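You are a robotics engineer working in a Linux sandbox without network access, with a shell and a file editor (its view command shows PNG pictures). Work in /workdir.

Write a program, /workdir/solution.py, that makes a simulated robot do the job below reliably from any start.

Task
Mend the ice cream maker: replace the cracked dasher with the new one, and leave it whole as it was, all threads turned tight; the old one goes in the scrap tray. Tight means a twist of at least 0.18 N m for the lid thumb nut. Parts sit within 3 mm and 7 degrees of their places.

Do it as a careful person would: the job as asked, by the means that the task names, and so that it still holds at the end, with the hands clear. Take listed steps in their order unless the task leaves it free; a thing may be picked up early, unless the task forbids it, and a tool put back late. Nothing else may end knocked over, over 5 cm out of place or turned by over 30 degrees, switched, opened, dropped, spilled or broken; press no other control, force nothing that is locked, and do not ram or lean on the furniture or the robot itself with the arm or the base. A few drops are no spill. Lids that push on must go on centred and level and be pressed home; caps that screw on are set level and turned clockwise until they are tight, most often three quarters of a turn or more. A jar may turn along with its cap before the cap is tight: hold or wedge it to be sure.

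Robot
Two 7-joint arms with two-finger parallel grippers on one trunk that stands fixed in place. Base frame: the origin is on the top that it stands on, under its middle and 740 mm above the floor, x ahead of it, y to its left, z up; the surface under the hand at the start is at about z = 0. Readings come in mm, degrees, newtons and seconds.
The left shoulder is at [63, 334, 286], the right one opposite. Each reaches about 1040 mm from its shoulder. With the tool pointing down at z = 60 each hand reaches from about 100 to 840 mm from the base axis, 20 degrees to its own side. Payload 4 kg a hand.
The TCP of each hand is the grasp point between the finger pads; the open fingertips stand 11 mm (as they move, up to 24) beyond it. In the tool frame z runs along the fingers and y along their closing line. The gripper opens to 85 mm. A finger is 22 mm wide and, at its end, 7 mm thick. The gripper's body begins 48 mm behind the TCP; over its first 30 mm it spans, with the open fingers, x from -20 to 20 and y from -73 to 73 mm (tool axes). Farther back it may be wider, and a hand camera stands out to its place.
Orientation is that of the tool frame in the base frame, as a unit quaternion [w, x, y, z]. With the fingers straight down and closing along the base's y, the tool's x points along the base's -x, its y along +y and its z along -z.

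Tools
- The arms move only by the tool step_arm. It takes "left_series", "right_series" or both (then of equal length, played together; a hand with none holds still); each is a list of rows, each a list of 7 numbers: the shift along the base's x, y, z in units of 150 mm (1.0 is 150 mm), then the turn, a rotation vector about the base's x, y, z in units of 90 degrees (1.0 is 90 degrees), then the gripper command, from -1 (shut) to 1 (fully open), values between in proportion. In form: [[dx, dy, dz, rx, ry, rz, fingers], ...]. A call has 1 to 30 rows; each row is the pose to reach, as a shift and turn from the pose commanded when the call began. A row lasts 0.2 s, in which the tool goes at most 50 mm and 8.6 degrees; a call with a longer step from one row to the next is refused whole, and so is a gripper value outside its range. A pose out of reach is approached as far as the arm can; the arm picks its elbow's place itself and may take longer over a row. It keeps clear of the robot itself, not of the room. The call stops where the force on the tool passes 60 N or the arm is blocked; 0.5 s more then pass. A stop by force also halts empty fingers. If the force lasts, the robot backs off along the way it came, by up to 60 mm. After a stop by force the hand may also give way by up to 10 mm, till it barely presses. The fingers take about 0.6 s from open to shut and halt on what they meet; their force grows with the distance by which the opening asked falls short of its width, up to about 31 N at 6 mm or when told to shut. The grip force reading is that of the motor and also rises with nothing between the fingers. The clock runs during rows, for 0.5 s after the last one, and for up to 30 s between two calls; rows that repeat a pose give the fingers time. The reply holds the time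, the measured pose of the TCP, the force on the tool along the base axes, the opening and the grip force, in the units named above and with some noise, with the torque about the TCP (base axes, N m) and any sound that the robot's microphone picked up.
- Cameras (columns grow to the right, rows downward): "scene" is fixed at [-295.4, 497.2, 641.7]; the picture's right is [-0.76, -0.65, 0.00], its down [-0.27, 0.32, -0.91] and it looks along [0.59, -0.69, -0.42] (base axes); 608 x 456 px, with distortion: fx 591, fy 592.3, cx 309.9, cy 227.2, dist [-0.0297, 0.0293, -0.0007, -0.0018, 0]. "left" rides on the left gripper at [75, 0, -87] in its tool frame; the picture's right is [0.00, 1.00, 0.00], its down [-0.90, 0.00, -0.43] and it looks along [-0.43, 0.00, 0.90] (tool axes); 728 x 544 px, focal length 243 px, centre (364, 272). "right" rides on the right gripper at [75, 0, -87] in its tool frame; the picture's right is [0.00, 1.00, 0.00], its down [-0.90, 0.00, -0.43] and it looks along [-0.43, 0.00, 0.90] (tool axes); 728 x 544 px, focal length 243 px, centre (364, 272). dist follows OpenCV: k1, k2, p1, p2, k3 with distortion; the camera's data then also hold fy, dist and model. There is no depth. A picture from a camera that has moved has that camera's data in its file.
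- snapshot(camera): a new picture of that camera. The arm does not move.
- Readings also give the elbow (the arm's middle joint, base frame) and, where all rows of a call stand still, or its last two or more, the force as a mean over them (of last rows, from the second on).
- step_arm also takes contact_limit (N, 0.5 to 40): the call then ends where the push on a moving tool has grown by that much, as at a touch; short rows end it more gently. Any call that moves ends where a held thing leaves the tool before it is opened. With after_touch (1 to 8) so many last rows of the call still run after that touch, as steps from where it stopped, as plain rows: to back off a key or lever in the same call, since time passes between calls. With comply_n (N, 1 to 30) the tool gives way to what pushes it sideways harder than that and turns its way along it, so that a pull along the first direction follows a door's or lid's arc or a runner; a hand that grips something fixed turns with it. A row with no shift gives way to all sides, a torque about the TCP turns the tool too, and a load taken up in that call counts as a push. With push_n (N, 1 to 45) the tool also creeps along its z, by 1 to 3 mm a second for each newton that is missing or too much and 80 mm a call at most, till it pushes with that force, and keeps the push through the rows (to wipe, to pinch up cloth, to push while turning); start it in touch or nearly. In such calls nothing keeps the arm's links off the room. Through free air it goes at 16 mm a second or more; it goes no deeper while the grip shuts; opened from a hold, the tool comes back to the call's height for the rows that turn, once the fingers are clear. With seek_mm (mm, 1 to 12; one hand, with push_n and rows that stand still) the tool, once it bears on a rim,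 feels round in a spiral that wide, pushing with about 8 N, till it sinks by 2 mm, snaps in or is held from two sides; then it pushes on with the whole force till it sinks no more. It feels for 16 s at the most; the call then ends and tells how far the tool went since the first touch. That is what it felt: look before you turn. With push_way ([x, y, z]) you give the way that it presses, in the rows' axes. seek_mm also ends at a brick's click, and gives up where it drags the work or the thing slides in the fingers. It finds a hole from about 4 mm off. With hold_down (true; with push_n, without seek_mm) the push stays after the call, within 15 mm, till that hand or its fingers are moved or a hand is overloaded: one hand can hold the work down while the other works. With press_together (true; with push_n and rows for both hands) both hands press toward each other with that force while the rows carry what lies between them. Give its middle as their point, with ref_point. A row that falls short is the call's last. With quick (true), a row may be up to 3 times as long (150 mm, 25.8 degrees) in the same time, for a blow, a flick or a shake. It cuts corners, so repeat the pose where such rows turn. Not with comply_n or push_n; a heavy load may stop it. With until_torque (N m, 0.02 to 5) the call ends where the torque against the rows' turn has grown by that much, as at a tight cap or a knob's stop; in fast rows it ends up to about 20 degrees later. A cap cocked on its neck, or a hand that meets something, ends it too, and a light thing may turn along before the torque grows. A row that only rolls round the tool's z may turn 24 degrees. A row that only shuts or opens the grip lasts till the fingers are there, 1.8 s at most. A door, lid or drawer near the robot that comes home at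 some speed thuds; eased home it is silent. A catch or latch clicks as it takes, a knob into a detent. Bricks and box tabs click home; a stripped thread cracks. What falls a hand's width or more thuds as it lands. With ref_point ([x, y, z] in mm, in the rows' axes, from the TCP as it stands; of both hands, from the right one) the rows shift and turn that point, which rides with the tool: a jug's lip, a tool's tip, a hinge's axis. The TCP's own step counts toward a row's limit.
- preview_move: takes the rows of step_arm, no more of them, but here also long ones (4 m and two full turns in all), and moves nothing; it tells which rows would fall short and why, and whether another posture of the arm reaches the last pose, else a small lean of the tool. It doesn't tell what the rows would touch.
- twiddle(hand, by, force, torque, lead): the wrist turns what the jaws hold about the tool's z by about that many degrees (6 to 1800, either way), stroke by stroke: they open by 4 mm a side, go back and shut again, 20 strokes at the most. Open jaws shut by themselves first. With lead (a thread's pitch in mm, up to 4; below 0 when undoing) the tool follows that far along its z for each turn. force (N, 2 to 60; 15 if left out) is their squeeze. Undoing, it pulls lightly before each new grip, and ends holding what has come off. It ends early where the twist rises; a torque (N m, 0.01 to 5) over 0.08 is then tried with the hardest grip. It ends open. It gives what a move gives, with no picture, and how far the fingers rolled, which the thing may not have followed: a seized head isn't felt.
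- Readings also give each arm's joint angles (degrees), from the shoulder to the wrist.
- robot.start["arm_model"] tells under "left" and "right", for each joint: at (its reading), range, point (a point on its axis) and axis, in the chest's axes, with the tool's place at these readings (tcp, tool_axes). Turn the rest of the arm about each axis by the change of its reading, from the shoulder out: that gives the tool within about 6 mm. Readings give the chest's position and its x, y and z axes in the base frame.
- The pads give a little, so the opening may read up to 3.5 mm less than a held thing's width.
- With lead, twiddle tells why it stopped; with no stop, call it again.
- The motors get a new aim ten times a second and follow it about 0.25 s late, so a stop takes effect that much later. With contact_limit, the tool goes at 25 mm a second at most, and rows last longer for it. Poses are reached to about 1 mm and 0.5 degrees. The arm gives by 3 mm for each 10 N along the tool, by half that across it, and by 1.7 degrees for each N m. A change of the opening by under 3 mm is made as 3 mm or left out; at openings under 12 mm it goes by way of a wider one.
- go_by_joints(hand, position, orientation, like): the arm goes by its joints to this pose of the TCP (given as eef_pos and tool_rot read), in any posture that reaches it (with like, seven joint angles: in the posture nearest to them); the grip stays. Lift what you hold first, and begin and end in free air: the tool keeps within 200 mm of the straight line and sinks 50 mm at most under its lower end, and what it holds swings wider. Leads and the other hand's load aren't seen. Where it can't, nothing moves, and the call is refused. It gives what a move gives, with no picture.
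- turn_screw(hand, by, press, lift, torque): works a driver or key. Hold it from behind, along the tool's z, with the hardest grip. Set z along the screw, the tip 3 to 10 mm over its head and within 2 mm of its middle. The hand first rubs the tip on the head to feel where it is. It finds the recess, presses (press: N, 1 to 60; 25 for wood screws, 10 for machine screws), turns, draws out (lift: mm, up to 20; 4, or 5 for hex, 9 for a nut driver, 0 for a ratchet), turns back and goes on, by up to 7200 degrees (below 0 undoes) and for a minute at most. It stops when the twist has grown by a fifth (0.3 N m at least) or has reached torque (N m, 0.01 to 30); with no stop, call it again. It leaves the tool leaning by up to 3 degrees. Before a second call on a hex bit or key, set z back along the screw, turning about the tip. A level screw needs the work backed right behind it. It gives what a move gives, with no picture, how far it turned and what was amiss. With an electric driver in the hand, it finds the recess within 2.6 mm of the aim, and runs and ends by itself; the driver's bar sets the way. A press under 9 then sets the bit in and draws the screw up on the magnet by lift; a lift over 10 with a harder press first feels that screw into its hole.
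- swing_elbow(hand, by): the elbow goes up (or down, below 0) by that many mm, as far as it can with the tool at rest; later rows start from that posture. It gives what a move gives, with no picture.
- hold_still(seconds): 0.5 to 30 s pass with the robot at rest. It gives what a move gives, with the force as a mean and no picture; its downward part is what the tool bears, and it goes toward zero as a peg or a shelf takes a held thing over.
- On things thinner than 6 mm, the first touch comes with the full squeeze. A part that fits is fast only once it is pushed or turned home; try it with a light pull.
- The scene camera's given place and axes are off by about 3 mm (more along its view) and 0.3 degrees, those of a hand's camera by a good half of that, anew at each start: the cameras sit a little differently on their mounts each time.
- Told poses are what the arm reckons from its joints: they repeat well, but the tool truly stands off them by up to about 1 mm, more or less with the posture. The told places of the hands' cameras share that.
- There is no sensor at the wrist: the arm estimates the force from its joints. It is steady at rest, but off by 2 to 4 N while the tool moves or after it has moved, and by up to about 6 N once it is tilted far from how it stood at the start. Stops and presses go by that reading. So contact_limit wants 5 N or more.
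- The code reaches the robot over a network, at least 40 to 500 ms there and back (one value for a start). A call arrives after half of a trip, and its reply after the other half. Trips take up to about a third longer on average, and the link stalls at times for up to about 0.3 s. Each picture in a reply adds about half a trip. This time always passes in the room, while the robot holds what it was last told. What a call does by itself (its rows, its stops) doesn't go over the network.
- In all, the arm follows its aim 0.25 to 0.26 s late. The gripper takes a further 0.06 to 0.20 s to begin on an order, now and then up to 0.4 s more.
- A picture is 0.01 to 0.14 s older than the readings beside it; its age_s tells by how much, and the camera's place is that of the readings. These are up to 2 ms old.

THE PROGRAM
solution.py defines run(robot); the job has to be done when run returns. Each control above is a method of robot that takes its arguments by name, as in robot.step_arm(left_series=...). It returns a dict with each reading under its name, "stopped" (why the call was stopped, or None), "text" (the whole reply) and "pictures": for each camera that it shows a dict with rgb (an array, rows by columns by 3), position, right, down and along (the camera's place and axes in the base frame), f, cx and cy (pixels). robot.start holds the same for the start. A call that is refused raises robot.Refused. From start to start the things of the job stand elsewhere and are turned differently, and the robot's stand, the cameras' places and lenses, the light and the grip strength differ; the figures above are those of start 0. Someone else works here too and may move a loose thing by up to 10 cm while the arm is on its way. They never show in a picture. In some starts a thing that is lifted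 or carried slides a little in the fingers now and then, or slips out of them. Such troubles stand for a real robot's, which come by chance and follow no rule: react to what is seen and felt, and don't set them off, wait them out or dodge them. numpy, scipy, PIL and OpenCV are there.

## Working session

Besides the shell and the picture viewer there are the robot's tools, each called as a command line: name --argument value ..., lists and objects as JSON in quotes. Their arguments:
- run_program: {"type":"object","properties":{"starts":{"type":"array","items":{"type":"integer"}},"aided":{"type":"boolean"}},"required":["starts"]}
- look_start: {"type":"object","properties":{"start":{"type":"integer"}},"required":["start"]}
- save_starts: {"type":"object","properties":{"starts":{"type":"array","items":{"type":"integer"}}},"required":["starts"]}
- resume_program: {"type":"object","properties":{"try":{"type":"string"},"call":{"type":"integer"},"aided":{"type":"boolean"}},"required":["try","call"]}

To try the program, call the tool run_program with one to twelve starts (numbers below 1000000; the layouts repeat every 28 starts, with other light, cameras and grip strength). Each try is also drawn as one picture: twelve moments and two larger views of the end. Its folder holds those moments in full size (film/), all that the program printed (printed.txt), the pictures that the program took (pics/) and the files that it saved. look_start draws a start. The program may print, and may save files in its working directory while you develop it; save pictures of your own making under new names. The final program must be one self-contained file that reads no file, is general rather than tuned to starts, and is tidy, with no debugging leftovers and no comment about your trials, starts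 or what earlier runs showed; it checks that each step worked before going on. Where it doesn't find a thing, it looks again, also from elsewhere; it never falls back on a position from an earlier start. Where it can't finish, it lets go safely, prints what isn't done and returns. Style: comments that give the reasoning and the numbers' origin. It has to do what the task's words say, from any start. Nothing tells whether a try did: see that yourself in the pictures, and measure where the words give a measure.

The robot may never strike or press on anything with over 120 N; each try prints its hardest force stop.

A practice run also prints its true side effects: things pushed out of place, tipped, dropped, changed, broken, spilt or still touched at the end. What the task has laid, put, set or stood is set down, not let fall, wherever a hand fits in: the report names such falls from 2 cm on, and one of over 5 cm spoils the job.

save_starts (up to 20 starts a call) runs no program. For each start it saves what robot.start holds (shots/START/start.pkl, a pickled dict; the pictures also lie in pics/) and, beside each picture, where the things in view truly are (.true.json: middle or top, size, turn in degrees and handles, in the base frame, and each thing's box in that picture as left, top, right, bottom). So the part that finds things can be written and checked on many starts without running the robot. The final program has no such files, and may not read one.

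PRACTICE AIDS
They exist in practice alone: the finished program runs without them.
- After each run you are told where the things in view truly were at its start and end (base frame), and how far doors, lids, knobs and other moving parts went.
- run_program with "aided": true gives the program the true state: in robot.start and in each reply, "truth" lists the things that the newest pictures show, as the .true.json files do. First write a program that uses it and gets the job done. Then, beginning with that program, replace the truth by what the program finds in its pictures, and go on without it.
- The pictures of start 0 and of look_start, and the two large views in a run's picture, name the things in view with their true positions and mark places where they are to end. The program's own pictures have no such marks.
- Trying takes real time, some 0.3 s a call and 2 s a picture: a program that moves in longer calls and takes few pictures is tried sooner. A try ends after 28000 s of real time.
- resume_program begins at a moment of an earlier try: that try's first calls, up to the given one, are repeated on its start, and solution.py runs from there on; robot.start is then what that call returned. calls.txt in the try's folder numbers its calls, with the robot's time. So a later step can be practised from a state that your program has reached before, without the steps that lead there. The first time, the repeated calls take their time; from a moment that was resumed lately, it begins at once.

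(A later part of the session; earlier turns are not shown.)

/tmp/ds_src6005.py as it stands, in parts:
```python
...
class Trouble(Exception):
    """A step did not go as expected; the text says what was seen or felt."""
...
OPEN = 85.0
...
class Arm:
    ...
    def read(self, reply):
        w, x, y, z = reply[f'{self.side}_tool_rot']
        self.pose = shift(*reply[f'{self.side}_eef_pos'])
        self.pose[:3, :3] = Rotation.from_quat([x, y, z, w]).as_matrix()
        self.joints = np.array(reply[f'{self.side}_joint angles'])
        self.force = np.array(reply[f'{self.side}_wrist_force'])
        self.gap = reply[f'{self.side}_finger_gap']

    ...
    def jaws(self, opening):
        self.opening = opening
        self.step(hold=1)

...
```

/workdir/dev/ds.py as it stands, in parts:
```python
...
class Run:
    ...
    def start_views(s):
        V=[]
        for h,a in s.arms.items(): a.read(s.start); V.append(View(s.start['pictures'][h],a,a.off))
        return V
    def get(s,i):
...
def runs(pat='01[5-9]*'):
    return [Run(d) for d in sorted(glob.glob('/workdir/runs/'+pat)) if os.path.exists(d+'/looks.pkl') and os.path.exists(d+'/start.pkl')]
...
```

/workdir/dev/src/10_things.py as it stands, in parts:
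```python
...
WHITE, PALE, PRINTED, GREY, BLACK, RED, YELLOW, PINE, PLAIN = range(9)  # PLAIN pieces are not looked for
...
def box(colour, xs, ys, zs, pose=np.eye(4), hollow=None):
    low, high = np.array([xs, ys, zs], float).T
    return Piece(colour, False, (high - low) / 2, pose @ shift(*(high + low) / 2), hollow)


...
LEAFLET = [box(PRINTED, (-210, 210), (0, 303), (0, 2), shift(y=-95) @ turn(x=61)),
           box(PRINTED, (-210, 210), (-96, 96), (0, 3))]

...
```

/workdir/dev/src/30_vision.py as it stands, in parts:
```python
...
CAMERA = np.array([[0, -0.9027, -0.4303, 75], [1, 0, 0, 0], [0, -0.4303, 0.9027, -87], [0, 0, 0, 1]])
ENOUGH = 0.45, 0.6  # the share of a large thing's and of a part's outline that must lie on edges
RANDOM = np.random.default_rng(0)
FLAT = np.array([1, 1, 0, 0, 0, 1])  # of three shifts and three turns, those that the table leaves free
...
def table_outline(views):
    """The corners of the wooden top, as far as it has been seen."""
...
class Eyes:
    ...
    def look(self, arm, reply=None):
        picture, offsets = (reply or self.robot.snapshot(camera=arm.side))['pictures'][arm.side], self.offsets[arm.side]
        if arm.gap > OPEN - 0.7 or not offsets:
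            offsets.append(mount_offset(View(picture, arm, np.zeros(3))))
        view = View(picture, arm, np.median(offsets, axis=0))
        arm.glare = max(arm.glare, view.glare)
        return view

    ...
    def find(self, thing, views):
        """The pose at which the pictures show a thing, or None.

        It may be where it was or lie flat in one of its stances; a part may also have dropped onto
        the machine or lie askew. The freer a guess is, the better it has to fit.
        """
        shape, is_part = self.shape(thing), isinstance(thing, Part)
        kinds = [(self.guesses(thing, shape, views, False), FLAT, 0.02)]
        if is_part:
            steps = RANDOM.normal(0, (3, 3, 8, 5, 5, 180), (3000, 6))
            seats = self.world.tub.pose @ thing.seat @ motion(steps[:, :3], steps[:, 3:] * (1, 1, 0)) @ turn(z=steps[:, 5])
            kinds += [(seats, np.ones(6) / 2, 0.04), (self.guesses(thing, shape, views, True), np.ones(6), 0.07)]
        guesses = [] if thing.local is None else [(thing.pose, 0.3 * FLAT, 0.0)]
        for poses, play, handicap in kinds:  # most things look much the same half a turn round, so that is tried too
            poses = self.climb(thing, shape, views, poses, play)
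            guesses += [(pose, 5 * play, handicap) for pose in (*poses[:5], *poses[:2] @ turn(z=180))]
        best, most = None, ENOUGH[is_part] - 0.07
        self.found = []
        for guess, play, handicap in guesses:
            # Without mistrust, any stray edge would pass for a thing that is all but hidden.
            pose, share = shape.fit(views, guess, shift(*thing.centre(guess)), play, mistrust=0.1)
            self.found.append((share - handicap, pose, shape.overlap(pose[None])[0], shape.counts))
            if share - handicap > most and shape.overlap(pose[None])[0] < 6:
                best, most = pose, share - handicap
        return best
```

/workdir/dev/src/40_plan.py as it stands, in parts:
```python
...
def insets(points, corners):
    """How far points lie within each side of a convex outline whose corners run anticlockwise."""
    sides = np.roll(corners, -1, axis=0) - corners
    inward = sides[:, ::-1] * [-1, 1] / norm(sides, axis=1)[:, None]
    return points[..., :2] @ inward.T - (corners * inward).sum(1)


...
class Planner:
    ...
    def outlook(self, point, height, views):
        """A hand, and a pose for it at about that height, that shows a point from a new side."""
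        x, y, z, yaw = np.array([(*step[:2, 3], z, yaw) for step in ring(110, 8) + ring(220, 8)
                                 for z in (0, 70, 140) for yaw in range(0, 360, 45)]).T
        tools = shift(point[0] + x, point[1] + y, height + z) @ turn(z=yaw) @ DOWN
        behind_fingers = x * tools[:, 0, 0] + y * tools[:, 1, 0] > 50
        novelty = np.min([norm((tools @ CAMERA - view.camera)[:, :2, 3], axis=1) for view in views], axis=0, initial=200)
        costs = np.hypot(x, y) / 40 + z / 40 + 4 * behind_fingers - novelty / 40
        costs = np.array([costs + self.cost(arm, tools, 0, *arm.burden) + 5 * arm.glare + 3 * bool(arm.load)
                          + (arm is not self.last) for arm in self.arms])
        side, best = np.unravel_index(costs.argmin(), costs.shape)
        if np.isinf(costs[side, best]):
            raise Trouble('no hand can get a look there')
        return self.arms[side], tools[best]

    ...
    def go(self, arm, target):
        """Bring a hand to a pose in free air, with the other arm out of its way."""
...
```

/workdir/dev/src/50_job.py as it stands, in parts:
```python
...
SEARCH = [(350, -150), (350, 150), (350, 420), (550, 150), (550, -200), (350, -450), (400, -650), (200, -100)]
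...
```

```bash
cd /workdir; cat dev/src/50_job.py dev/src/60_run.py
```

```text
# ------------------------------------------------------------------------------------------ job

PITCH = 1.0  # mm a turn: the studs are M6
THREAD = 1080.0  # degrees from a nut's first bite to its seat
TIGHT = 0.3  # N m: well over the 0.18 asked for, and under the 0.45 at which the tub turns along
SEARCH = [(350, -150), (350, 150), (350, 420), (550, 150), (550, -200), (350, -450), (400, -650), (200, -100)]


class Job:
    def __init__(self, robot):
        self.robot, self.world = robot, World()
        self.arms = [Arm(robot, 'left'), Arm(robot, 'right')]
        self.planner, self.eyes = Planner(self.world, self.arms), Eyes(robot, self.world)
        self.first_views = [self.eyes.look(arm, robot.start) for arm in self.arms]

    # ---- looking

    def survey(self):
        """Look over the table with both hands from high up, and find the large things."""
        views = list(self.first_views)
        for arm in self.arms:  # up and back from the leaflet's top, whose place is not known yet
            if arm.pose[2, 3] < 360:
                arm.step((*(arm.shoulder[:2] - arm.pose[:2, 3]) / 6, 370 - arm.pose[2, 3]))
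        for arm in sorted(self.arms, key=lambda arm: arm.sign * arm.pose[1, 3]):
            self.planner.travel(arm, shift(340, arm.sign * 200, 390) @ turn(z=180) @ DOWN)
            views.append(self.eyes.look(arm))
        self.world.table = table_outline(views)
        views = [view for view in views if view.glare < 0.15] or views
        for thing in self.world.bases:
            pose = self.eyes.find(thing, views)
            if pose is not None:
                self.world.settle(thing, pose)
        self.search_lost()

    def look_at(self, point, height, views):
        """Add to some views one of a point from a new side."""
        arm, tool = self.planner.outlook(point, height, views)
        self.planner.go(arm, tool)
        if arm.load is None and arm.opening < OPEN:
            arm.jaws(OPEN)
        views.append(self.eyes.look(arm))

    def search(self, thing):
        """Look for a thing from one place after another: round where it was last, then all over the table."""
        near = [getattr(thing, 'fell_from', None), None if thing.local is None else thing.centre(thing.pose)]
        views = []
        for point in [point for point in near if point is not None for _ in range(3)] + SEARCH:
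            self.look_at(point, 330, views)
            pose = self.eyes.find(thing, views[-3:]) if len(views) > 1 else None
            if pose is not None and thing in self.world.parts:  # how it lies shows only from close by
                close = []
                for _ in range(3):
                    self.look_at(thing.centre(pose), apply(pose, thing.corners)[:, 2].max() + 90, close)
                pose = self.eyes.find(thing, close)
            if pose is not None:
                return pose
        raise Trouble(f'the {thing.name} is not to be seen')

    def search_lost(self):
        for thing in self.world.things:
            if thing.lost:
                self.world.settle(thing, self.search(thing))

    def confirm(self, view, thing):
        """Take a thing's exact place from a picture; if it is not where it was, the plan is void."""
        before = thing.pose
        if not self.eyes.follow(thing, view):
            thing.lost = True
            raise Trouble(f'the {thing.name} is not where it was')
        if apart(before, thing.pose, 15, 10):
            raise Trouble(f'the {thing.name} has moved')

    def inspect(self, arm, part):
        """See that a part is in its place, and what it stands on, too."""
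        view, local = self.eyes.look(arm), part.local
        for thing in dict.fromkeys((part.root, part)):
            self.confirm(view, thing)
        if part.on is self.world.tub and part not in self.world.dashers and not apart(local, part.local, 2, 5):
            part.local = local  # the whole machine's outline places it better than its own does

    # ---- taking

    def approach(self, part, arm, grip, width):
        """Look at a part from just above it and bring the open fingers round it."""
        self.planner.go(arm, shift(z=min(HOVER, part.lift)) @ part.pose @ grip)
        if arm.opening < OPEN:
            arm.jaws(OPEN)
        self.inspect(arm, part)
        tool = part.pose @ grip
        part.width, arm.opening = width, width + SPARE
        arm.move(shift(z=45) @ tool)
        if arm.feel(tool[2, 3]) > 3:
            part.lost = True
            raise Trouble(f'the fingers met something on their way to the {part.name}')

    def pick(self, part, arm, grip, width):
        if part.on is arm:
            return
        self.approach(part, arm, grip, width)
        if part.threaded:
            self.unscrew(arm, part)
        else:
            arm.grip(part)
        height, (entry, lift) = arm.pose[2, 3], (part.entry, part.lift) if part.on is self.world.tub else (15, HOVER)
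        part.origin = part.on, part.local
        part.on, part.local, arm.load = arm, inv(grip), part
        if arm.feel(height + entry) > 3:
            arm.feel(height)
            (part.on, part.local), arm.load = part.origin, None
            raise Trouble(f'the {part.name} does not come free')
        arm.step((0, 0, height + lift - arm.pose[2, 3]))

    def take(self, part, base, places, costs):
        """Get a part into a hand that can bring it to one of the places, if need be by way of the table."""
        for _ in range(4):
            plan = self.planner.carry(part, base, places, costs)
            if plan:
                return self.pick(part, *plan)
            self.lay_aside(part)
        raise Trouble(f'neither hand can bring the {part.name} to its place')

    # ---- putting

    def bring(self, part, base, places, costs):
        """Carry a held part to over the best of the places and look at both; gives that place as seen now."""
        arm, world = part.on, self.world
        for _ in range(3):
            held = part.local
            place, cost = self.planner.goal(arm, part, held, part.width, base, places, costs)
            if np.isinf(cost):
                break
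            pose = place if base is None else base.pose @ place
            hover = shift(z=part.lift if base is world.tub else HOVER) @ pose @ inv(held)
            closing = base is world.tub and part is world.lid
            self.planner.go(arm, hover @ PEEK if closing else hover)
            view = self.eyes.look(arm)
            self.eyes.follow(part, view)
            if base is not None:
                self.confirm(view, base)
            if closing:
                self.confirm(view, world.new)
                if not self.stands(world.new):
                    raise Trouble('the new dasher no longer stands straight')
            if not apart(held, part.local, 12, 6):
                return place if base is None else base.pose @ place
        raise Trouble(f'the {part.name} cannot be brought to its place as it is held')

    def release(self, arm, part, base, pose):
        arm.load = None
        part.rest(base, pose)
        arm.jaws(part.width + SPARE)
        arm.step((0, 0, HOVER), mm=20)

    def set_down(self, part, base, places, costs):
        """Put a held part on the table or in the tray, letting go only once it rests there."""
        arm, pose = part.on, self.bring(part, base, places, costs)
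        tool = pose @ inv(part.local)
        arm.move(shift(z=40) @ tool)
        # A dasher that lies tips in the fingers under 3 N, too little to feel: it is taken by height.
        beyond = 2 if part in self.world.dashers else 8
        if arm.feel(tool[2, 3] + 8) > 3 or abs(arm.feel(tool[2, 3], 2, beyond)) > 7:
            raise Trouble(f'the {part.name} did not come to rest at the height expected')
        if part in self.world.dashers:  # let go, its shaft sinks level
            pose[:3, :3] = turn(*np.degrees(np.cross((0, 0, pose[2, 2]), pose[:3, 2])))[:3, :3] @ pose[:3, :3]
        self.release(arm, part, base, pose)
        self.inspect(arm, part)

    def lay_aside(self, part):
        """Put a part on a free place of the table, in the handiest stance that a hand can give it."""
        for stance in part.stances:
            spots = self.planner.spots(part, stance)
            plan = self.planner.carry(part, None, *spots)
            if plan:
                self.pick(part, *plan)
                return self.set_down(part, None, *spots)
        raise Trouble(f'neither hand can lay the {part.name} aside')

    def insert(self, part, yaws, costs=0.0, proud=0.0):
        """Lower a part onto the machine, at one of the yaws, until it is no more than `proud` short of its seat."""
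        goal = self.world.tub, part.seat @ turn(z=np.array(yaws)), costs + np.zeros(len(yaws))
        self.take(part, *goal)
        arm, pose = part.on, self.bring(part, *goal)
        height, held = part.entry, part.local
        arm.move(shift(z=part.lift) @ pose @ inv(held))
        for nudge in part.nudges:
            tool = pose @ nudge @ inv(part.local)
            arm.move(shift(z=height + 5) @ tool)
            height = proud + arm.feel(tool[2, 3] + proud, 2 if height < 30 else 3, beyond=5)
            if abs(height - proud) < 3:
                return arm, pose
            arm.step((0, 0, 4))
            self.eyes.follow(part, self.eyes.look(arm))  # it may have slid in the fingers
            if height < proud or apart(held, part.local, 15, 9):
                break
        raise Trouble(f'the {part.name} stops {height:.0f} mm off its seat')

    def fit(self, part, yaws, costs=0.0):
        arm, pose = self.insert(part, yaws, costs)
        arm.step((0, 0, -5), mm=1.5, contact_limit=10)  # press it home
        self.release(arm, part, self.world.tub, pose)
        self.inspect(arm, part)

    def stands(self, dasher):
        """Whether a dasher stands in the can as it should; left to lean, it would tip by 9 degrees."""
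        return dasher.on is self.world.tub and tilt_between(dasher.local, dasher.seat) < 2.5 and not all(
            apart(dasher.local, dasher.seat @ turn(z=yaw), 4, 5) for yaw in (0, 180))

    # ---- threads

    def leeway(self, arm, nut):
        """How far the hand over a nut may turn from where it is: clockwise (below 0) and anticlockwise."""
        low, high, cost = self.planner.sweep(arm, nut)
        if not np.isfinite(cost):
            raise Trouble(f'there is no room to turn the {nut.name}')
        middle = (low + high) / 2
        yaw = middle + (yaw_of(arm.pose) - middle + 180) % 360 - 180
        return low - yaw, high - yaw

    def wind(self, arm, nut, angle):
        """Turn a nut by an angle (positive undoes it) in strokes as long as the room allows.

        The fingers are round the nut at the start, open or shut, and hold it at the end.
        """
        low, high = self.leeway(arm, nut)
        yaw, way, left = 0.0, np.sign(angle), abs(angle)
        guard = {'until_torque': 0.4} if way < 0 else {}
        while left > 0:
            room = high - yaw if way > 0 else yaw - low
            wanted = min(left, high - low)
            if room < (min(wanted, 60) if arm.opening == 0 else wanted):
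                arm.jaws(nut.width + 12)
                arm.roll(way * (room - wanted))
                yaw, room = yaw + way * (room - wanted), wanted
            if arm.opening > 0:
                arm.grip(nut)
            stroke = way * min(left, room)
            if arm.roll(stroke, stroke / 360 * PITCH, **guard):
                return
            yaw, left = yaw + stroke, left - abs(stroke)

    @staticmethod
    def holds(arm):
        """Try a gripped nut with a light pull: on its thread it resists with the tub's weight."""
        arm.step(hold=2)
        slack = arm.force[2]
        arm.step((0, 0, 3), hold=3)
        pull = slack - arm.force[2]
        arm.step((0, 0, -3))
        return pull > 4

    def unscrew(self, arm, nut):
        for angle in (THREAD + 120, *[240] * 6):
            self.wind(arm, nut, angle)
            if not self.holds(arm):
                nut.threaded = False
                return
        raise Trouble(f'the {nut.name} does not come off')

    def tighten(self, arm, nut):
        """Turn a nut on until its twist is TIGHT, in short strokes, as twiddle does not mind the room."""
        for stroke in range(22):
            arm.jaws(nut.width + 12)
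            arm.roll(np.mean(self.leeway(arm, nut)) + 20)
            reply = arm.call(self.robot.twiddle, hand=arm.side, by=60, lead=PITCH, torque=TIGHT, force=30)
            if 'rose to the torque' in reply['text']:
                return self.wind(arm, nut, -6)  # to be sure: pads and arm give by that much at about 0.35 N m
            if stroke == 3:
                arm.grip(nut)
                nut.threaded = self.holds(arm)
                if not nut.threaded:
                    break
        raise Trouble(f'the {nut.name} does not get tight')

    # ---- the steps

    def take_off(self, part):
        for _ in range(4):
            if part.on is None and abs(part.pose[2, 3]) < 3 and part.pose[2, 2] > 0.99:
                return
            self.lay_aside(part)
        raise Trouble(f'the {part.name} does not stand on the table')

    def scrap(self, part):
        if part.on is self.world.tray:
            return
        # Lying along the tray with its foot on the floor (4 mm up), the shaft rising by 9 degrees:
        # that keeps the fingertips off the floor and leaves the dasher 1 cm to sink.
        skew, end, face = np.array(list(product(range(-36, 37, 12), (0, 180), (90, -90)))).T
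        lying = shift(z=9) @ turn(z=end + skew) @ turn(y=81) @ turn(z=face)
        corners = apply(lying, part.corners)[..., :2]
        goal = self.world.tray, shift(*-(corners.min(1) + corners.max(1)).T / 2) @ lying, np.abs(skew) / 20
        self.take(part, *goal)
        self.set_down(part, *goal)

    def stand(self, dasher):
        # A hand that cannot give it the right yaw stands it at another, and it is then taken anew.
        yaws = np.arange(0, 360, 30)
        for _ in range(4):
            if self.stands(dasher):
                return
            self.fit(dasher, yaws, 6.0 * (yaws % 180 > 0))
        raise Trouble(f'the {dasher.name} does not stand straight')

    def close(self, lid):
        if not self.stands(self.world.new):
            self.take_off(lid)
            self.stand(self.world.new)
        self.fit(lid, [0])

    def screw_on(self, nut):
        tub, proud = self.world.tub, THREAD / 360 * PITCH
        if nut.threaded:
            plan = self.planner.carry(nut, tub, nut.local[None], np.zeros(1))
            if not plan:
                raise Trouble(f'neither hand can reach the {nut.name}')
            arm = plan[0]
            self.approach(nut, *plan)
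        else:
            arm, pose = self.insert(nut, range(0, 360, 20), proud=proud)
            # The stud now holds it level. However it sat in the fingers, they take it anew by its axis.
            arm.load, nut.threaded = None, True
            nut.rest(tub, pose)
            arm.jaws(nut.width + 12)
            upright = shift(z=proud) @ pose @ nut.grasps[0].tools[0]
            arm.move(shift(*upright[:3, 3]) @ turn(z=yaw_of(arm.pose) + 180) @ DOWN)
            self.wind(arm, nut, -(THREAD - 20))
        self.tighten(arm, nut)
        self.release(arm, nut, tub, nut.pose)

    def crown(self, crank):
        self.fit(crank, [(yaw_of(self.world.new.local) + 45) % 90 - 45])  # its hole has to match the dasher's square

    def steps(self):
        world = self.world
        return [('find the things', self.survey),
                *[(f'take off the {part.name}', self.take_off, part) for part in (world.crank, *world.nuts, world.lid)],
                ('lay the cracked dasher in the scrap tray', self.scrap, world.old),
                ('put in the new dasher', self.stand, world.new),
                ('put on the lid', self.close, world.lid),
                *[(f'screw the {nut.name} tight', self.screw_on, nut) for nut in world.nuts],
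                ('put on the crank', self.crown, world.crank)]

    # ---- carrying them out

    def back_off(self):
        """Raise the hands from their work: a held dasher has to clear the tub, the fingers the crank."""
        for arm in self.arms:
            if arm.load is None and arm.opening == 0:
                arm.jaws(min(arm.gap + SPARE, OPEN))
            height = 310 if arm.load in self.world.dashers else 270
            if arm.pose[2, 3] < height - 5:
                arm.feel(min(height, arm.pose[2, 3] + 140))

    def let_go(self):
        """Lower what a hand still holds until it touches, and leave it there."""
        for arm in self.arms:
            if arm.load:
                arm.feel(arm.pose[2, 3] - apply(arm.load.pose, arm.load.corners)[:, 2].min())
                self.release(arm, arm.load, None, arm.load.pose)

    def attempt(self, name, step, *arguments):
        """Carry out a step; after trouble, look for what is lost and plan the step anew."""
        for again in range(9):
            self.planner.doubt = 0.5 * max(again - 1, 0)
            try:
                if again:
                    self.back_off()
                    self.search_lost()
                if again % 3 == 2:
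                    self.lay_down()  # a fresh grip may help
                step(*arguments)
                return True
            except (Trouble, self.robot.Refused) as trouble:
                print(f'Trying to {name}: {trouble}.')
        return False

    def lay_down(self):
        for arm in self.arms:
            if arm.load and arm.load not in self.world.dashers:
                self.lay_aside(arm.load)

    def run(self):
        steps = self.steps()
        while steps and self.attempt(*steps[0]):
            steps.pop(0)
        for ending in (self.back_off, self.lay_down, self.let_go, self.back_off):
            try:
                ending()
            except (Trouble, self.robot.Refused) as trouble:
                print(f'Clearing the hands: {trouble}.')
        if steps:
            print('Not done: ' + '; '.join(step[0] for step in steps) + '.')


def run(robot):
    Job(robot).run()
```

```bash
cd /workdir; cat dev/log.py dev/build.sh dev/brief.sh dev/ds.py dev/tfind.py dev/tfind2.py dev/two.sh; ls; ls tries 2>/dev/null | tail -40
```

```text
# ================= development only: logging =================
import pickle, time, sys
np.set_printoptions(suppress=True, precision=1, linewidth=250)
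_LOG = open('log.txt', 'w'); _LOOKS = []; _S = {'clock': 0, 'n': 0, 'step': ''}
def log(*a): print(*a, file=_LOG, flush=True)
_call = Arm.call
def _where():
    f = sys._getframe(2); n = []
    while f and len(n) < 3:
        if f.f_code.co_name not in ('step', 'call', 'wrapped'): n.append(f.f_code.co_name)
        f = f.f_back
    return '<'.join(n)
def call(self, control, **a):
    w = _where()
    def wrapped(**a):
        r = control(**a); self.read(r); _S['clock'] = r['clock']; _S['n'] += 1
        extra = [l[:110] for l in r['text'].split('\n') if not l.startswith(('left_', 'right_', 'chest', 'clock', 'left joints', 'right joints'))]
        extra = ['TOUCH' if 'changed by as much' in l else l for l in extra]
        e = Rotation.from_matrix((self.pose @ DOWN)[:3, :3]).as_euler('xyz', degrees=True)
        log('%3d %5.1f' % (_S['n'], r['clock']), self.side[0], w, self.pose[:3, 3], e, 'f', self.force, 'tz', r[self.side + '_torque'][2], 'gap', self.gap, 'q', self.joints.round().astype(int), *extra)
        return r
    return _call(self, wrapped, **a)
Arm.call = call
def _state(world):
    return {t.name: (None if t.on is None else getattr(t.on, 'name', None) or t.on.side, t.local) for t in world.bases + world.parts}
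class _Spy:
    def __init__(s, robot): s._r = robot
    def __getattr__(s, n): return getattr(s._r, n)
    def snapshot(s, camera):
        r = s._r.snapshot(camera=camera); _S['n'] += 1; job = _S['job']
        t = r.get('truth'); _S['truth'] = t = t['things'] if isinstance(t, dict) else t
        p = r['pictures'][camera]; name = 'look%03d.png' % len(_LOOKS)
        cv2.imwrite(name, np.ascontiguousarray(p['rgb'][..., ::-1]))
        _LOOKS.append(dict(file=name, camera=camera, picture={k: v for k, v in p.items() if k != 'rgb'}, truth=t, step=_S['step'], where=_where(), call=_S['n'],
                           state=_state(job.world), table=job.world.table, arms={a.side: (a.pose, a.gap, a.joints, a.opening) for a in job.arms}))
        pickle.dump(_LOOKS, open('looks.pkl', 'wb')); log('%3d LOOK' % _S['n'], name, camera, _where())
        return r
_attempt = Job.attempt
def attempt(self, name, step, *a):
    _S['step'] = name; log('====', name, 'call', _S['n'])
    def step2(*a):
        try: step(*a)
        except Trouble as t: log('!!!! TROUBLE', t); raise
    return _attempt(self, name, step2, *a)
Job.attempt = attempt
_NAMES = {'tub': 'ice cream tub', 'crank': 'ice cream crank', 'lid': 'ice cream lid', 'first thumb nut': 'lid thumb nut', 'second thumb nut': 'lid thumb nut', 'leaflet': 'ice cream leaflet'}
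def _err(thing, pose):
    c = [(np.array(t['centre']) - thing.centre(pose), t) for t in _S.get('truth') or [] if t['name'] == _NAMES.get(thing.name, thing.name)]
    if not c: return ''
    d, t = min(c, key=lambda x: norm(x[0])); return 'true-est %s yaw %d/%.1f tilt %d/%.1f' % (d, t['yaw'], yaw_of(pose), t['tilt'], tilt_between(pose, np.eye(4)))
_follow, _find, _fit = Eyes.follow, Eyes.find, Shape.fit
def fit(self, *a, **k):
    r = _fit(self, *a, **k); _S['shares'].append(r[1]); return r
def follow(self, thing, view):
    P = thing.pose; _S['shares'] = []; ok = _follow(self, thing, view)
    log('      follow', thing.name, ok, '%.2f' % max(_S['shares']), 'moved', *difference(P, thing.pose), _err(thing, thing.pose)); return ok
def find(self, thing, views, *a):
    _S['shares'] = [0]; P = _find(self, thing, views, *a)
    log('      find', thing.name, '%.2f' % max(_S['shares']), *(() if P is None else (P[:3, 3], _err(thing, P)))); return P
Eyes.follow, Eyes.find, Shape.fit = follow, find, fit
def run(robot):
    pickle.dump(dict(robot.start), open('start.pkl', 'wb'))
    job = _S['job'] = Job(_Spy(robot)); t0 = time.process_time()
    job.run(); print('t', _S['clock']); log('cpu', time.process_time() - t0)
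cd /workdir; cat dev/src/[0-9]*.py "$@" > solution.py; python3 -c "import ast;ast.parse(open('/workdir/solution.py').read())"; python3 -m pyflakes solution.py 2>/dev/null | head
# usage: brief.sh 024 : troubles, low shares, large errors
for d in /workdir/runs/$1_start*; do python3 - $d <<'P'
import sys,re
L=open(sys.argv[1]+'/log.txt').read().split('\n'); print('##',sys.argv[1].split('/')[-1], [l for l in L if l.startswith('cpu')])
step='';n=0;look=''
for l in L:
    if l.startswith('===='):
        if n>1: print('   ',step,'nudges',n-1)
        step=l[5:];n=0
    if 'LOOK' in l: look=l.split()[2][4:7]; n+='look<insert' in l; n+= n==0 and 'bring<insert' in l
    m=re.match(r'\s+follow (.*?) (True|False) ([\d.]+) moved \[(.*?)\] \[(.*?)\](?: true-est \[(.*?)\])?',l)
    if m:
        e=[float(x) for x in (m[6] or '0 0 0').split()]; mv=[float(x) for x in m[4].split()]
        if m[2]=='False' or float(m[3])<(.58 if m[1] in('tub','scrap tray') else .72) or max(map(abs,e))>3 or max(map(abs,mv))>5: print('   ',look,l.strip()[:150])
    if l.startswith('!!!!'): print('   ',step,l[12:])
    if l.startswith('      find'):
        m=re.search(r'true-est \[(.*?)\]',l)
        if 'things' not in step or not m or max(abs(float(x)) for x in m[1].split())>4: print('   ',look,l.strip()[:150])
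if n>1: print('   ',step,'nudges',n-1)
print('    rolled',re.findall(r'rolled: (\d+)','\n'.join(L)),set(re.findall(r'sound[^\n]*|heard[^\n]*','\n'.join(L))))
P
done
"""offline data set of logged looks"""
import sys,pickle,glob,time,os
sys.path.insert(0,'/workdir/dev')
_src=''.join(open(f).read() for f in sorted(glob.glob('/workdir/dev/src/[0-9]*.py')))
_f='/tmp/ds_src%d.py'%os.getpid(); open(_f,'w').write(_src); exec(compile(_src,_f,'exec'))
CC=float(os.environ.get('CC',.5))
np.set_printoptions(suppress=True,precision=2,linewidth=220)
NAMES = {'tub': 'ice cream tub', 'crank': 'ice cream crank', 'lid': 'ice cream lid', 'first thumb nut': 'lid thumb nut', 'second thumb nut': 'lid thumb nut','scrap tray': 'scrap', 'leaflet': 'ice cream leaflet'}
class A:
    def __init__(s,side): s.side=side; s.mount=CAMERA.copy()
def truth_of(thing,truth):
    c=[t for t in truth or [] if t['name']==NAMES.get(thing.name,thing.name)]
    if thing.root.local is not None: c.sort(key=lambda t:norm(np.array(t.get('centre',t.get('top')))-middle(thing)))
    return c[0] if c else None
def middle(thing,pose=None): return apply(thing.pose if pose is None else pose,((thing.low+thing.high)/2)[None])[0]
def flat_pose(thing,t):
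    P=shift(*t.get('centre',t.get('top')))@turn(z=t['yaw'])@shift(*-(thing.low+thing.high)/2); P[2,3]=0; return P
class Run:
    def __init__(s,d):
        s.d=d if d.startswith('/') else '/workdir/runs/'+d; s.name=s.d.split('/')[-1]
        s.looks=pickle.load(open(s.d+'/looks.pkl','rb')); s.start=pickle.load(open(s.d+'/start.pkl','rb'))
        class R: start=s.start
        s.arms={h:Arm(R,h) for h in('left','right')}
        for a in s.arms.values():
            a.off=np.zeros(3)
        t=s.start.get('truth'); s.t0=t['things'] if isinstance(t,dict) else t
        s.pose0={h:a.pose.copy() for h,a in s.arms.items()}
        f=s.d+'/mount%s.pkl'%CC
        if not os.path.exists(f):
            O={h:[mount_offset(v)] for (h,a),v in zip(s.arms.items(),s.start_views())}
            for i,l in enumerate(s.looks):
                if l['arms'][l['camera']][1]>84:
                    w,v,a=s.get(i); O[a.side].append(mount_offset(v))
            pickle.dump(O,open(f,'wb'))
        s.offsets=pickle.load(open(f,'rb'))
        for h,a in s.arms.items(): a.off=np.median(s.offsets[h],0)
    def start_views(s):
        V=[]
        for h,a in s.arms.items(): a.read(s.start); V.append(View(s.start['pictures'][h],a,a.off))
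        return V
    def get(s,i):
        l=s.looks[i]; w=World(); w.table=s.looks[-1]['table']; w.table=None if w.table is None else w.table[:,:2]
        for h,a in s.arms.items(): a.pose,a.gap,a.joints,a.opening=l['arms'][h][:4]; a.load=None
        by={t.name:t for t in w.bases+w.parts}; by.update(s.arms)
        for t in w.bases+w.parts:
            on,t.local=l['state'][t.name]; t.on=by.get(on)
            if on in s.arms: s.arms[on].load=t
        for t in w.bases:
            for tr in [k['truth'] for k in s.looks[i::-1]]+[k['truth'] for k in s.looks[:2]]+[s.t0]:
                tt=truth_of(t,tr)
                if tt: t.local=flat_pose(t,tt); break
        a=s.arms[l['camera']]
        v=View(dict(l['picture'],rgb=cv2.imread(s.d+'/'+l['file'])[...,::-1]),a,a.off)
        for t in w.bases+w.parts: t.lost=t.local is None
        return w,v,a
def runs(pat='01[5-9]*'):
    return [Run(d) for d in sorted(glob.glob('/workdir/runs/'+pat)) if os.path.exists(d+'/looks.pkl') and os.path.exists(d+'/start.pkl')]
def draw(view,items,k=3,margin=15,size=None):
    """items: (points, colour)"""
    U=np.vstack([view.project(p) for p,c in items]); U=np.clip(U,0,[727,543])
    lo=np.maximum(U.min(0)-margin,0).astype(int); hi=np.minimum(U.max(0)+margin,[728,544]).astype(int)
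    if size: k=min(size/max(hi-lo),6)
    im=cv2.resize(view.rgb[lo[1]:hi[1],lo[0]:hi[0]].astype(np.uint8),None,fx=k,fy=k,interpolation=cv2.INTER_CUBIC)
    for p,c in items:
        for u in (view.project(p)-lo+.5)*k-.5: cv2.circle(im,(int(u[0]*16),int(u[1]*16)),16,c,-1,cv2.LINE_AA,4)
    return im
def label(im,t):
    im=np.ascontiguousarray(im); cv2.putText(im,t,(2,11),0,.4,(0,0,0),3); cv2.putText(im,t,(2,11),0,.4,(255,255,0),1); return im
def paste(ims,out='/workdir/dev/m1.png',W=1600):
    from PIL import Image
    x=y=h=0; pos=[]
    for im in ims:
        if x+im.shape[1]>W and x>0: x=0;y+=h;h=0
        pos.append((x,y)); x+=im.shape[1]+4; h=max(h,im.shape[0]+4)
    M=Image.new('RGB',(max(p[0]+im.shape[1] for p,im in zip(pos,ims)),y+h))
    for p,im in zip(pos,ims): M.paste(Image.fromarray(im),p)
    M.save(out)
def overlay(S,v,pose,**k):
    p,o,c,_=S.visible(v,pose)
    if len(p)<2: return None
    a,off,cl=v.steps(p,o,c,2); ok=(abs(off)<1.5)&(cl>.25)
    return label(draw(v,[(p[ok],(0,255,0)),(p[~ok],(255,0,255))],**k),'%d/%d'%(ok.sum(),len(ok)))
exec(open('/workdir/dev/ds.py').read())
import copy
k=int(sys.argv[1])
for r in [r for p in sys.argv[2:] for r in runs(p)][k::2]:
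    V=r.start_views()+[r.get(i)[1] for i in (0,1)]; T=r.get(1)[0]; w=World(); w.table=table_outline(V); E=Eyes(None,w); o=[]; t0=time.time()
    V=[v for v in V if v.glare<.15] or V
    for t,tt in zip(w.bases,T.bases):
        p=E.find(t,V)
        if p is None: o.append('NONE%.2f'%max([f[0] for f in E.found],default=0)); t.local=tt.local; t.lost=False; continue
        sh=max(f[0] for f in E.found if f[1] is p); t.local=p; t.lost=False; d=difference(p if tt.local is None else tt.pose,p)
        e=norm(d[0]),abs(d[1][2] if t in(w.tub,w.leaflet) else (d[1][2]+90)%180-90)
        o.append('%.2f'%sh+(' (BAD %.0f %.0f)'%e if e[0]>4 or e[1]>2 else ''))
    o.append('| false')
    for t in list(w.bases):
        c=copy.copy(t); ov=Shape.overlap; Shape.overlap=lambda S,P: ov(S,P)+9999*(norm(t.centre(P)-t.centre(c.local),axis=1)<(250 if t is w.leaflet else 90)); t.local=None; t.lost=True; E.find(t,V); o.append('%.2f'%max([f[0] for f in E.found if f[2]<6],default=0)); t.local=c.local; t.lost=False; Shape.overlap=ov
    print('%-11s'%r.name,*o,flush=True)
exec(open('/workdir/dev/ds.py').read())
k=int(sys.argv[1]); N=int(sys.argv[2]); I=list(map(int,sys.argv[3])); bad=np.zeros(4,int); n=0; t0=time.time()
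for r in [r for p in ('024*','021*','019_start[35]','019_start14','017_start7','015*') for r in runs(p)][k::2]:
    V=r.start_views()+[r.get(i)[1] for i in (0,1)]; T=r.get(1)[0]; w=World(); w.table=table_outline(V); E=Eyes(None,w); o=[]
    V=[v for v in V if v.glare<.15] or V; n+=N
    for j,(t,tt) in enumerate(zip(w.bases,T.bases)):
        if tt.local is None: tt.local=E.find(t,V)
        for _ in range(N*(j in I)):
            p=E.find(t,V)
            if p is None: o.append('%d NONE'%j); bad[j]+=1; continue
            sh=max(f[0] for f in E.found if f[1] is p); d=difference(tt.pose,p)
            e=norm(d[0]),abs(d[1][2] if t in(w.tub,w.leaflet) else (d[1][2]+90)%180-90)
            if e[0]>5 or e[1]>2: o.append('%d %.2f (%.0f %.0f)'%(j,sh,*e)); bad[j]+=1
        t.local=tt.local; t.lost=False
    if o: print('%-11s'%r.name,*o,flush=True)
print(bad,'of',n,'%.1f s each'%((time.time()-t0)/n/len(I)))
export OMP_NUM_THREADS=1 OPENBLAS_NUM_THREADS=1; f=$1; shift
python3 $f 0 "$@" > /tmp/a.txt 2>&1 & python3 $f 1 "$@" > /tmp/b.txt 2>&1; wait; cat /tmp/a.txt /tmp/b.txt
dev
pics
runs
shots
solution.py
start0
```

```bash
cd /workdir/dev; python3 - <<'P'
import re
f='src/10_things.py'; s=open(f).read()
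s=s.replace("""           box(PRINTED, (-210, 210), (-96, 96), (0, 3))]""","""           box(PRINTED, (-210, 210), (-96, 96), (0, 3)),
           box(PLAIN, (-200, 200), (-85, 85), (-30, 15))]  # so that nothing is taken to lie under it""")
open(f,'w').write(s)
P
time bash two.sh tfind.py '025*' '024*' '021*'
```

```text
025_start48 0.40 (BAD 30 0) 0.62 0.78 0.68 | false 0.18 0.14 0.00 0.05
024_start32 0.51 (BAD 31 0) 0.60 0.70 0.72 | false 0.25 0.16 0.00 0.00
024_start36 0.55 (BAD 31 1) 0.61 0.64 0.71 | false 0.21 0.18 0.27 0.00
024_start38 NONE0.28 0.68 0.72 0.79 | false 0.25 0.14 0.00 0.00
024_start40 0.46 (BAD 30 0) 0.67 0.59 0.82 | false 0.26 0.20 0.04 0.00
024_start45 0.44 (BAD 34 1) 0.69 0.64 0.72 | false 0.42 0.20 0.31 0.00
024_start48 0.39 (BAD 30 0) 0.63 0.78 0.68 | false 0.16 0.14 0.00 0.06
021_start2  NONE0.36 0.68 0.71 0.77 | false 0.29 0.14 0.30 0.00
021_start5  0.56 (BAD 31 0) 0.64 0.68 0.77 | false 0.17 0.14 0.31 0.00
024_start29 0.50 (BAD 32 0) 0.69 0.68 0.76 | false 0.41 0.21 0.22 0.00
024_start34 0.53 (BAD 30 1) 0.63 0.61 0.75 | false 0.16 0.16 0.00 0.00
024_start37 0.44 (BAD 31 0) 0.67 0.65 0.75 | false 0.23 0.16 0.00 0.00
024_start39 NONE0.31 0.66 0.64 0.74 | false 0.26 0.11 0.01 0.00
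024_start43 NONE0.38 0.69 0.67 0.71 | false 0.30 0.13 0.21 0.20
024_start46 0.48 (BAD 31 1) 0.57 0.71 0.69 | false 0.18 0.15 0.28 0.00
021_start13 0.48 (BAD 31 0) 0.66 0.70 0.74 | false 0.24 0.07 0.24 0.00
021_start22 0.55 (BAD 32 0) 0.67 0.74 0.73 | false 0.39 0.17 0.18 0.00
real	2m59.559s
user	5m25.118s
sys	0m1.351s
```

```bash
cd /workdir/dev; sed -i 's/box(PLAIN, (-200, 200), (-85, 85), (-30, 15))/box(PLAIN, (-205, 205), (-68, 85), (0, 45))/' src/10_things.py
time bash two.sh tfind.py '025*' '024*' '021*'
```

```text
025_start48 0.71 0.62 0.78 0.68 | false 0.16 0.15 0.00 0.00
024_start32 0.69 0.60 0.70 0.72 | false 0.25 0.11 0.00 0.00
024_start36 0.71 0.61 0.64 0.71 | false 0.25 0.22 0.31 0.00
024_start38 0.70 0.68 0.72 0.79 | false 0.18 0.18 0.00 0.00
024_start40 0.74 0.67 0.59 0.82 | false 0.33 0.18 0.36 0.00
024_start45 0.66 0.69 0.64 0.73 | false 0.26 0.15 0.30 0.00
024_start48 0.71 0.63 0.78 0.68 | false 0.23 0.15 0.00 0.00
021_start2  0.75 0.68 0.71 0.77 | false 0.27 0.18 0.30 0.00
021_start5  0.64 0.64 0.68 0.78 | false 0.16 0.14 0.31 0.00
024_start29 0.73 0.69 0.68 0.76 | false 0.27 0.20 0.14 0.00
024_start34 0.64 0.63 0.61 0.75 | false 0.16 0.16 0.09 0.00
024_start37 0.75 0.67 0.65 0.75 | false 0.19 0.16 0.00 0.00
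024_start39 0.74 0.66 0.64 0.74 | false 0.22 0.11 0.00 0.00
024_start43 0.69 0.69 0.67 0.71 | false 0.35 0.13 0.26 0.00
024_start46 0.63 0.57 0.71 0.69 | false 0.17 0.13 0.28 0.00
021_start13 0.76 0.66 0.71 0.74 | false 0.28 0.06 0.24 0.00
021_start22 0.65 0.67 0.76 0.73 | false 0.39 0.11 0.16 0.00
real	3m38.037s
user	6m28.292s
sys	0m1.507s
```

```bash
cd /workdir/dev; python3 - <<'P'
def sub(f,a,b):
    s=open(f).read(); assert s.count(a)==1,(f,a,s.count(a)); open(f,'w').write(s.replace(a,b))
sub('src/30_vision.py',"""ENOUGH = 0.45, 0.6  # the share of a large thing's and of a part's outline that must lie on edges
""","""# The share of an outline that must lie on edges: to confirm a large thing, to confirm a part, to find either.
# A thing that is there gives 0.55 to 0.9, stray edges give 0.4 at most.
ENOUGH, FOUND = (0.45, 0.6), 0.5
""")
sub('src/30_vision.py',"best, most = None, ENOUGH[is_part] - 0.07","best, most = None, FOUND")
sub('src/40_plan.py','''        """A hand, and a pose for it at about that height, that shows a point from a new side."""''','''        """A hand, and a pose for it at about that height, that shows a point from a new side; or None."""''')
sub('src/40_plan.py','''        if np.isinf(costs[side, best]):
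            raise Trouble('no hand can get a look there')
        return self.arms[side], tools[best]''','''        return (self.arms[side], tools[best]) if np.isfinite(costs[side, best]) else None''')
sub('src/50_job.py','''SEARCH = [(350, -150), (350, 150), (350, 420), (550, 150), (550, -200), (350, -450), (400, -650), (200, -100)]
''','''SEARCH = np.array(list(product((200, 450, 700), range(-625, 626, 250))))  # one look shows well over 250 mm square
''')
sub('src/50_job.py','''        for thing in self.world.bases:
            pose''','''        for thing in self.world.bases * 2:  # in the second round, each is seen among all the others
            pose''')
sub('src/50_job.py','''        """Add to some views one of a point from a new side."""
        arm, tool = self.planner.outlook(point, height, views)
        self.planner.go(arm, tool)
        if arm.load is None and arm.opening < OPEN:
            arm.jaws(OPEN)
        views.append(self.eyes.look(arm))
''','''        """Add to some views one of a point from a new side, if a hand can get it."""
        arm, tool = self.planner.outlook(point, height, views) or (None, None)
        if arm:
            self.planner.go(arm, tool)
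            if arm.load is None and arm.opening < OPEN:
                arm.jaws(OPEN)
            views.append(self.eyes.look(arm))
''')
sub('src/50_job.py','''        views = []
        for point in [point for point in near if point is not None for _ in range(3)] + SEARCH:
''','''        points, views = [point for point in near if point is not None for _ in range(3)], []
        for point in *points, *SEARCH[insets(SEARCH, self.world.table).min(1) > -100]:
''')
P
cat > /tmp/t.py <<'P'
exec(open('/workdir/dev/ds.py').read())
for r in runs('02[145]*'):
    T=r.looks[-1]['table']
    if T is None: 
        T=table_outline(r.start_views()+[r.get(i)[1] for i in (0,1)])
    print(r.name,T.min(0),T.max(0),(insets(SEARCH,T).min(1)>-100).sum())
P
python3 /tmp/t.py; bash build.sh log.py 2>&1; cd /workdir; bash dev/build.sh dev/log.py
```

```text
021_start13 [ -63.78 -830.  ] [760. 520.] 15
021_start2 [ -63.78 -830.  ] [760. 520.] 15
021_start22 [ -63.78 -830.  ] [760. 510.] 15
021_start5 [ -63.78 -780.  ] [760. 570.] 18
024_start29 [ -63.78 -730.  ] [800. 620.] 17
024_start32 [ -63.78 -690.  ] [760. 520.] 15
024_start34 [ -63.78 -780.  ] [760. 570.] 18
024_start36 [ -63.78 -880.  ] [800. 470.] 15
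024_start37 [ -63.78 -770.  ] [760. 570.] 17
024_start38 [ -63.78 -710.  ] [1090.  580.] 15
024_start39 [ -63.78 -900.  ] [760. 420.] 15
024_start40 [ -63.78 -900.  ] [760. 420.] 15
024_start43 [ -63.78 -780.  ] [810. 570.] 18
024_start45 [ -63.78 -830.  ] [800. 520.] 15
024_start46 [ -63.78 -880.  ] [810. 470.] 15
024_start48 [ -63.78 -440.  ] [1050.  410.] 12
025_start48 [ -63.78 -440.  ] [1050.  410.] 12
cat: log.py: No such file or directory
```

run_program --starts '[48]' --aided true

```text
start 48: the program ran to its end; ended at 817 s after 321 calls; force stops 0; side effects: none; picture: runs/026_start48/film.png
truly, at the start (base frame, mm): ice cream tub middle [522.0, 12.0, 68.0], turned 146.0 degrees; new dasher middle [268.0, 167.0, 82.0], turned 154.0 degrees; ice cream lid middle [522.0, 12.0, 134.0], turned 146.0 degrees; ice cream crank middle [503.0, 24.0, 176.0], turned 146.0 degrees; lid thumb nut middle [594.0, -38.0, 132.0], turned 146.0 degrees; lid thumb nut middle [449.0, 61.0, 132.0], turned 146.0 degrees; cracked dasher middle [522.0, 12.0, 94.0], turned 146.0 degrees; scrap top [854.0, 37.0, 4.0], turned -173.0 degrees; ice cream leaflet middle [469.0, -239.0, 133.0], turned 178.0 degrees; dasher holder middle [268.0, 167.0, 11.0], turned 154.0 degrees
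truly, at the end (base frame, mm): ice cream tub middle [521.0, 12.0, 68.0], turned 146.0 degrees; new dasher middle [521.0, 12.0, 94.0], turned 146.0 degrees; ice cream lid middle [521.0, 12.0, 134.0], turned 146.0 degrees; ice cream crank middle [502.0, 24.0, 176.0], turned 146.0 degrees; lid thumb nut middle [595.0, -37.0, 132.0], turned 45.0 degrees; lid thumb nut middle [448.0, 61.0, 132.0], turned 75.0 degrees; cracked dasher middle [854.0, 37.0, 9.0], turned 98.0 degrees; scrap top [854.0, 37.0, 4.0], turned -173.0 degrees; ice cream leaflet middle [469.0, -239.0, 133.0], turned 178.0 degrees; dasher holder middle [268.0, 167.0, 11.0], turned 154.0 degrees; scrap tray middle [854.0, 37.0, 15.0], turned -173.0 degrees
Trying to take off the lid: the lid slipped out of the fingers.
Trying to put on the crank: the crank slipped out of the fingers.
t 816.6
```

```bash
cd /workdir/dev; bash brief.sh 026; grep -n "find" ../runs/026_start48/log.txt | head -20
```

```text
## 026_start48 ['cpu 76.921297459']
    001 find scrap tray 0.69 [855.6  36.8  -0. ]
    001 find scrap tray 0.70 [855.6  36.8  -0. ]
    take off the lid call 95  the lid slipped out of the fingers
    013 find lid 0.82 [522.8  12.1 115. ] true-est [-0.8 -0.1 -0. ] yaw 146/145.8 tilt 0/0.0
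    016 find lid 0.78 [522.7  12.4 115. ] true-est [-0.7 -0.4 -0. ] yaw 146/145.8 tilt 0/0.0
    020 follow cracked dasher True 0.61 moved [-0.   0.1 -0. ] [-0.5  0.   0.4] true-est [-0.  -1.4 -0.7] yaw 146/146.5 tilt 0/0.5
    put on the crank call 279  the crank slipped out of the fingers
    035 find crank 0.81 [622.5 120.9   5.4] true-est [ 0.2 -2.   1.1] yaw -172/-172.1 tilt 18/18.0
    038 find crank 0.81 [623.  120.6   5.4] true-est [-0.3 -1.6  1.1] yaw -172/-171.8 tilt 18/18.0
    rolled ['31', '36'] set()
1:==== find the things call 0
6:      find leaflet 0.73 [ 467.8 -238.9    0. ] true-est [ 1.2 -0.5  0. ] yaw 178/178.4 tilt 0/0.0
7:      find tub 0.65 [522.6  12.3   0. ] true-est [-0.6 -0.3  0.5] yaw 146/145.5 tilt 0/0.0
8:      find dasher holder 0.80 [269.  167.6   0. ] true-est [-1.  -0.6  0.5] yaw 154/-25.7 tilt 0/0.0
9:      find scrap tray 0.69 [855.6  36.8  -0. ] 
10:      find leaflet 0.74 [ 467.8 -238.9    0. ] true-est [ 1.2 -0.5  0. ] yaw 178/178.4 tilt 0/0.0
11:      find tub 0.65 [522.7  12.3   0. ] true-est [-0.7 -0.3  0.5] yaw 146/145.5 tilt 0/0.0
12:      find dasher holder 0.80 [269.  167.6   0. ] true-est [-1.  -0.6  0.5] yaw 154/-25.7 tilt 0/0.0
13:      find scrap tray 0.70 [855.6  36.8  -0. ] 
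140:      find lid 0.82 [522.8  12.1 115. ] true-est [-0.8 -0.1 -0. ] yaw 146/145.8 tilt 0/0.0
147:      find lid 0.78 [522.7  12.4 115. ] true-est [-0.7 -0.4 -0. ] yaw 146/145.8 tilt 0/0.0
364:      find crank 0.81 [622.5 120.9   5.4] true-est [ 0.2 -2.   1.1] yaw -172/-172.1 tilt 18/18.0
371:      find crank 0.81 [623.  120.6   5.4] true-est [-0.3 -1.6  1.1] yaw -172/-171.8 tilt 18/18.0
```

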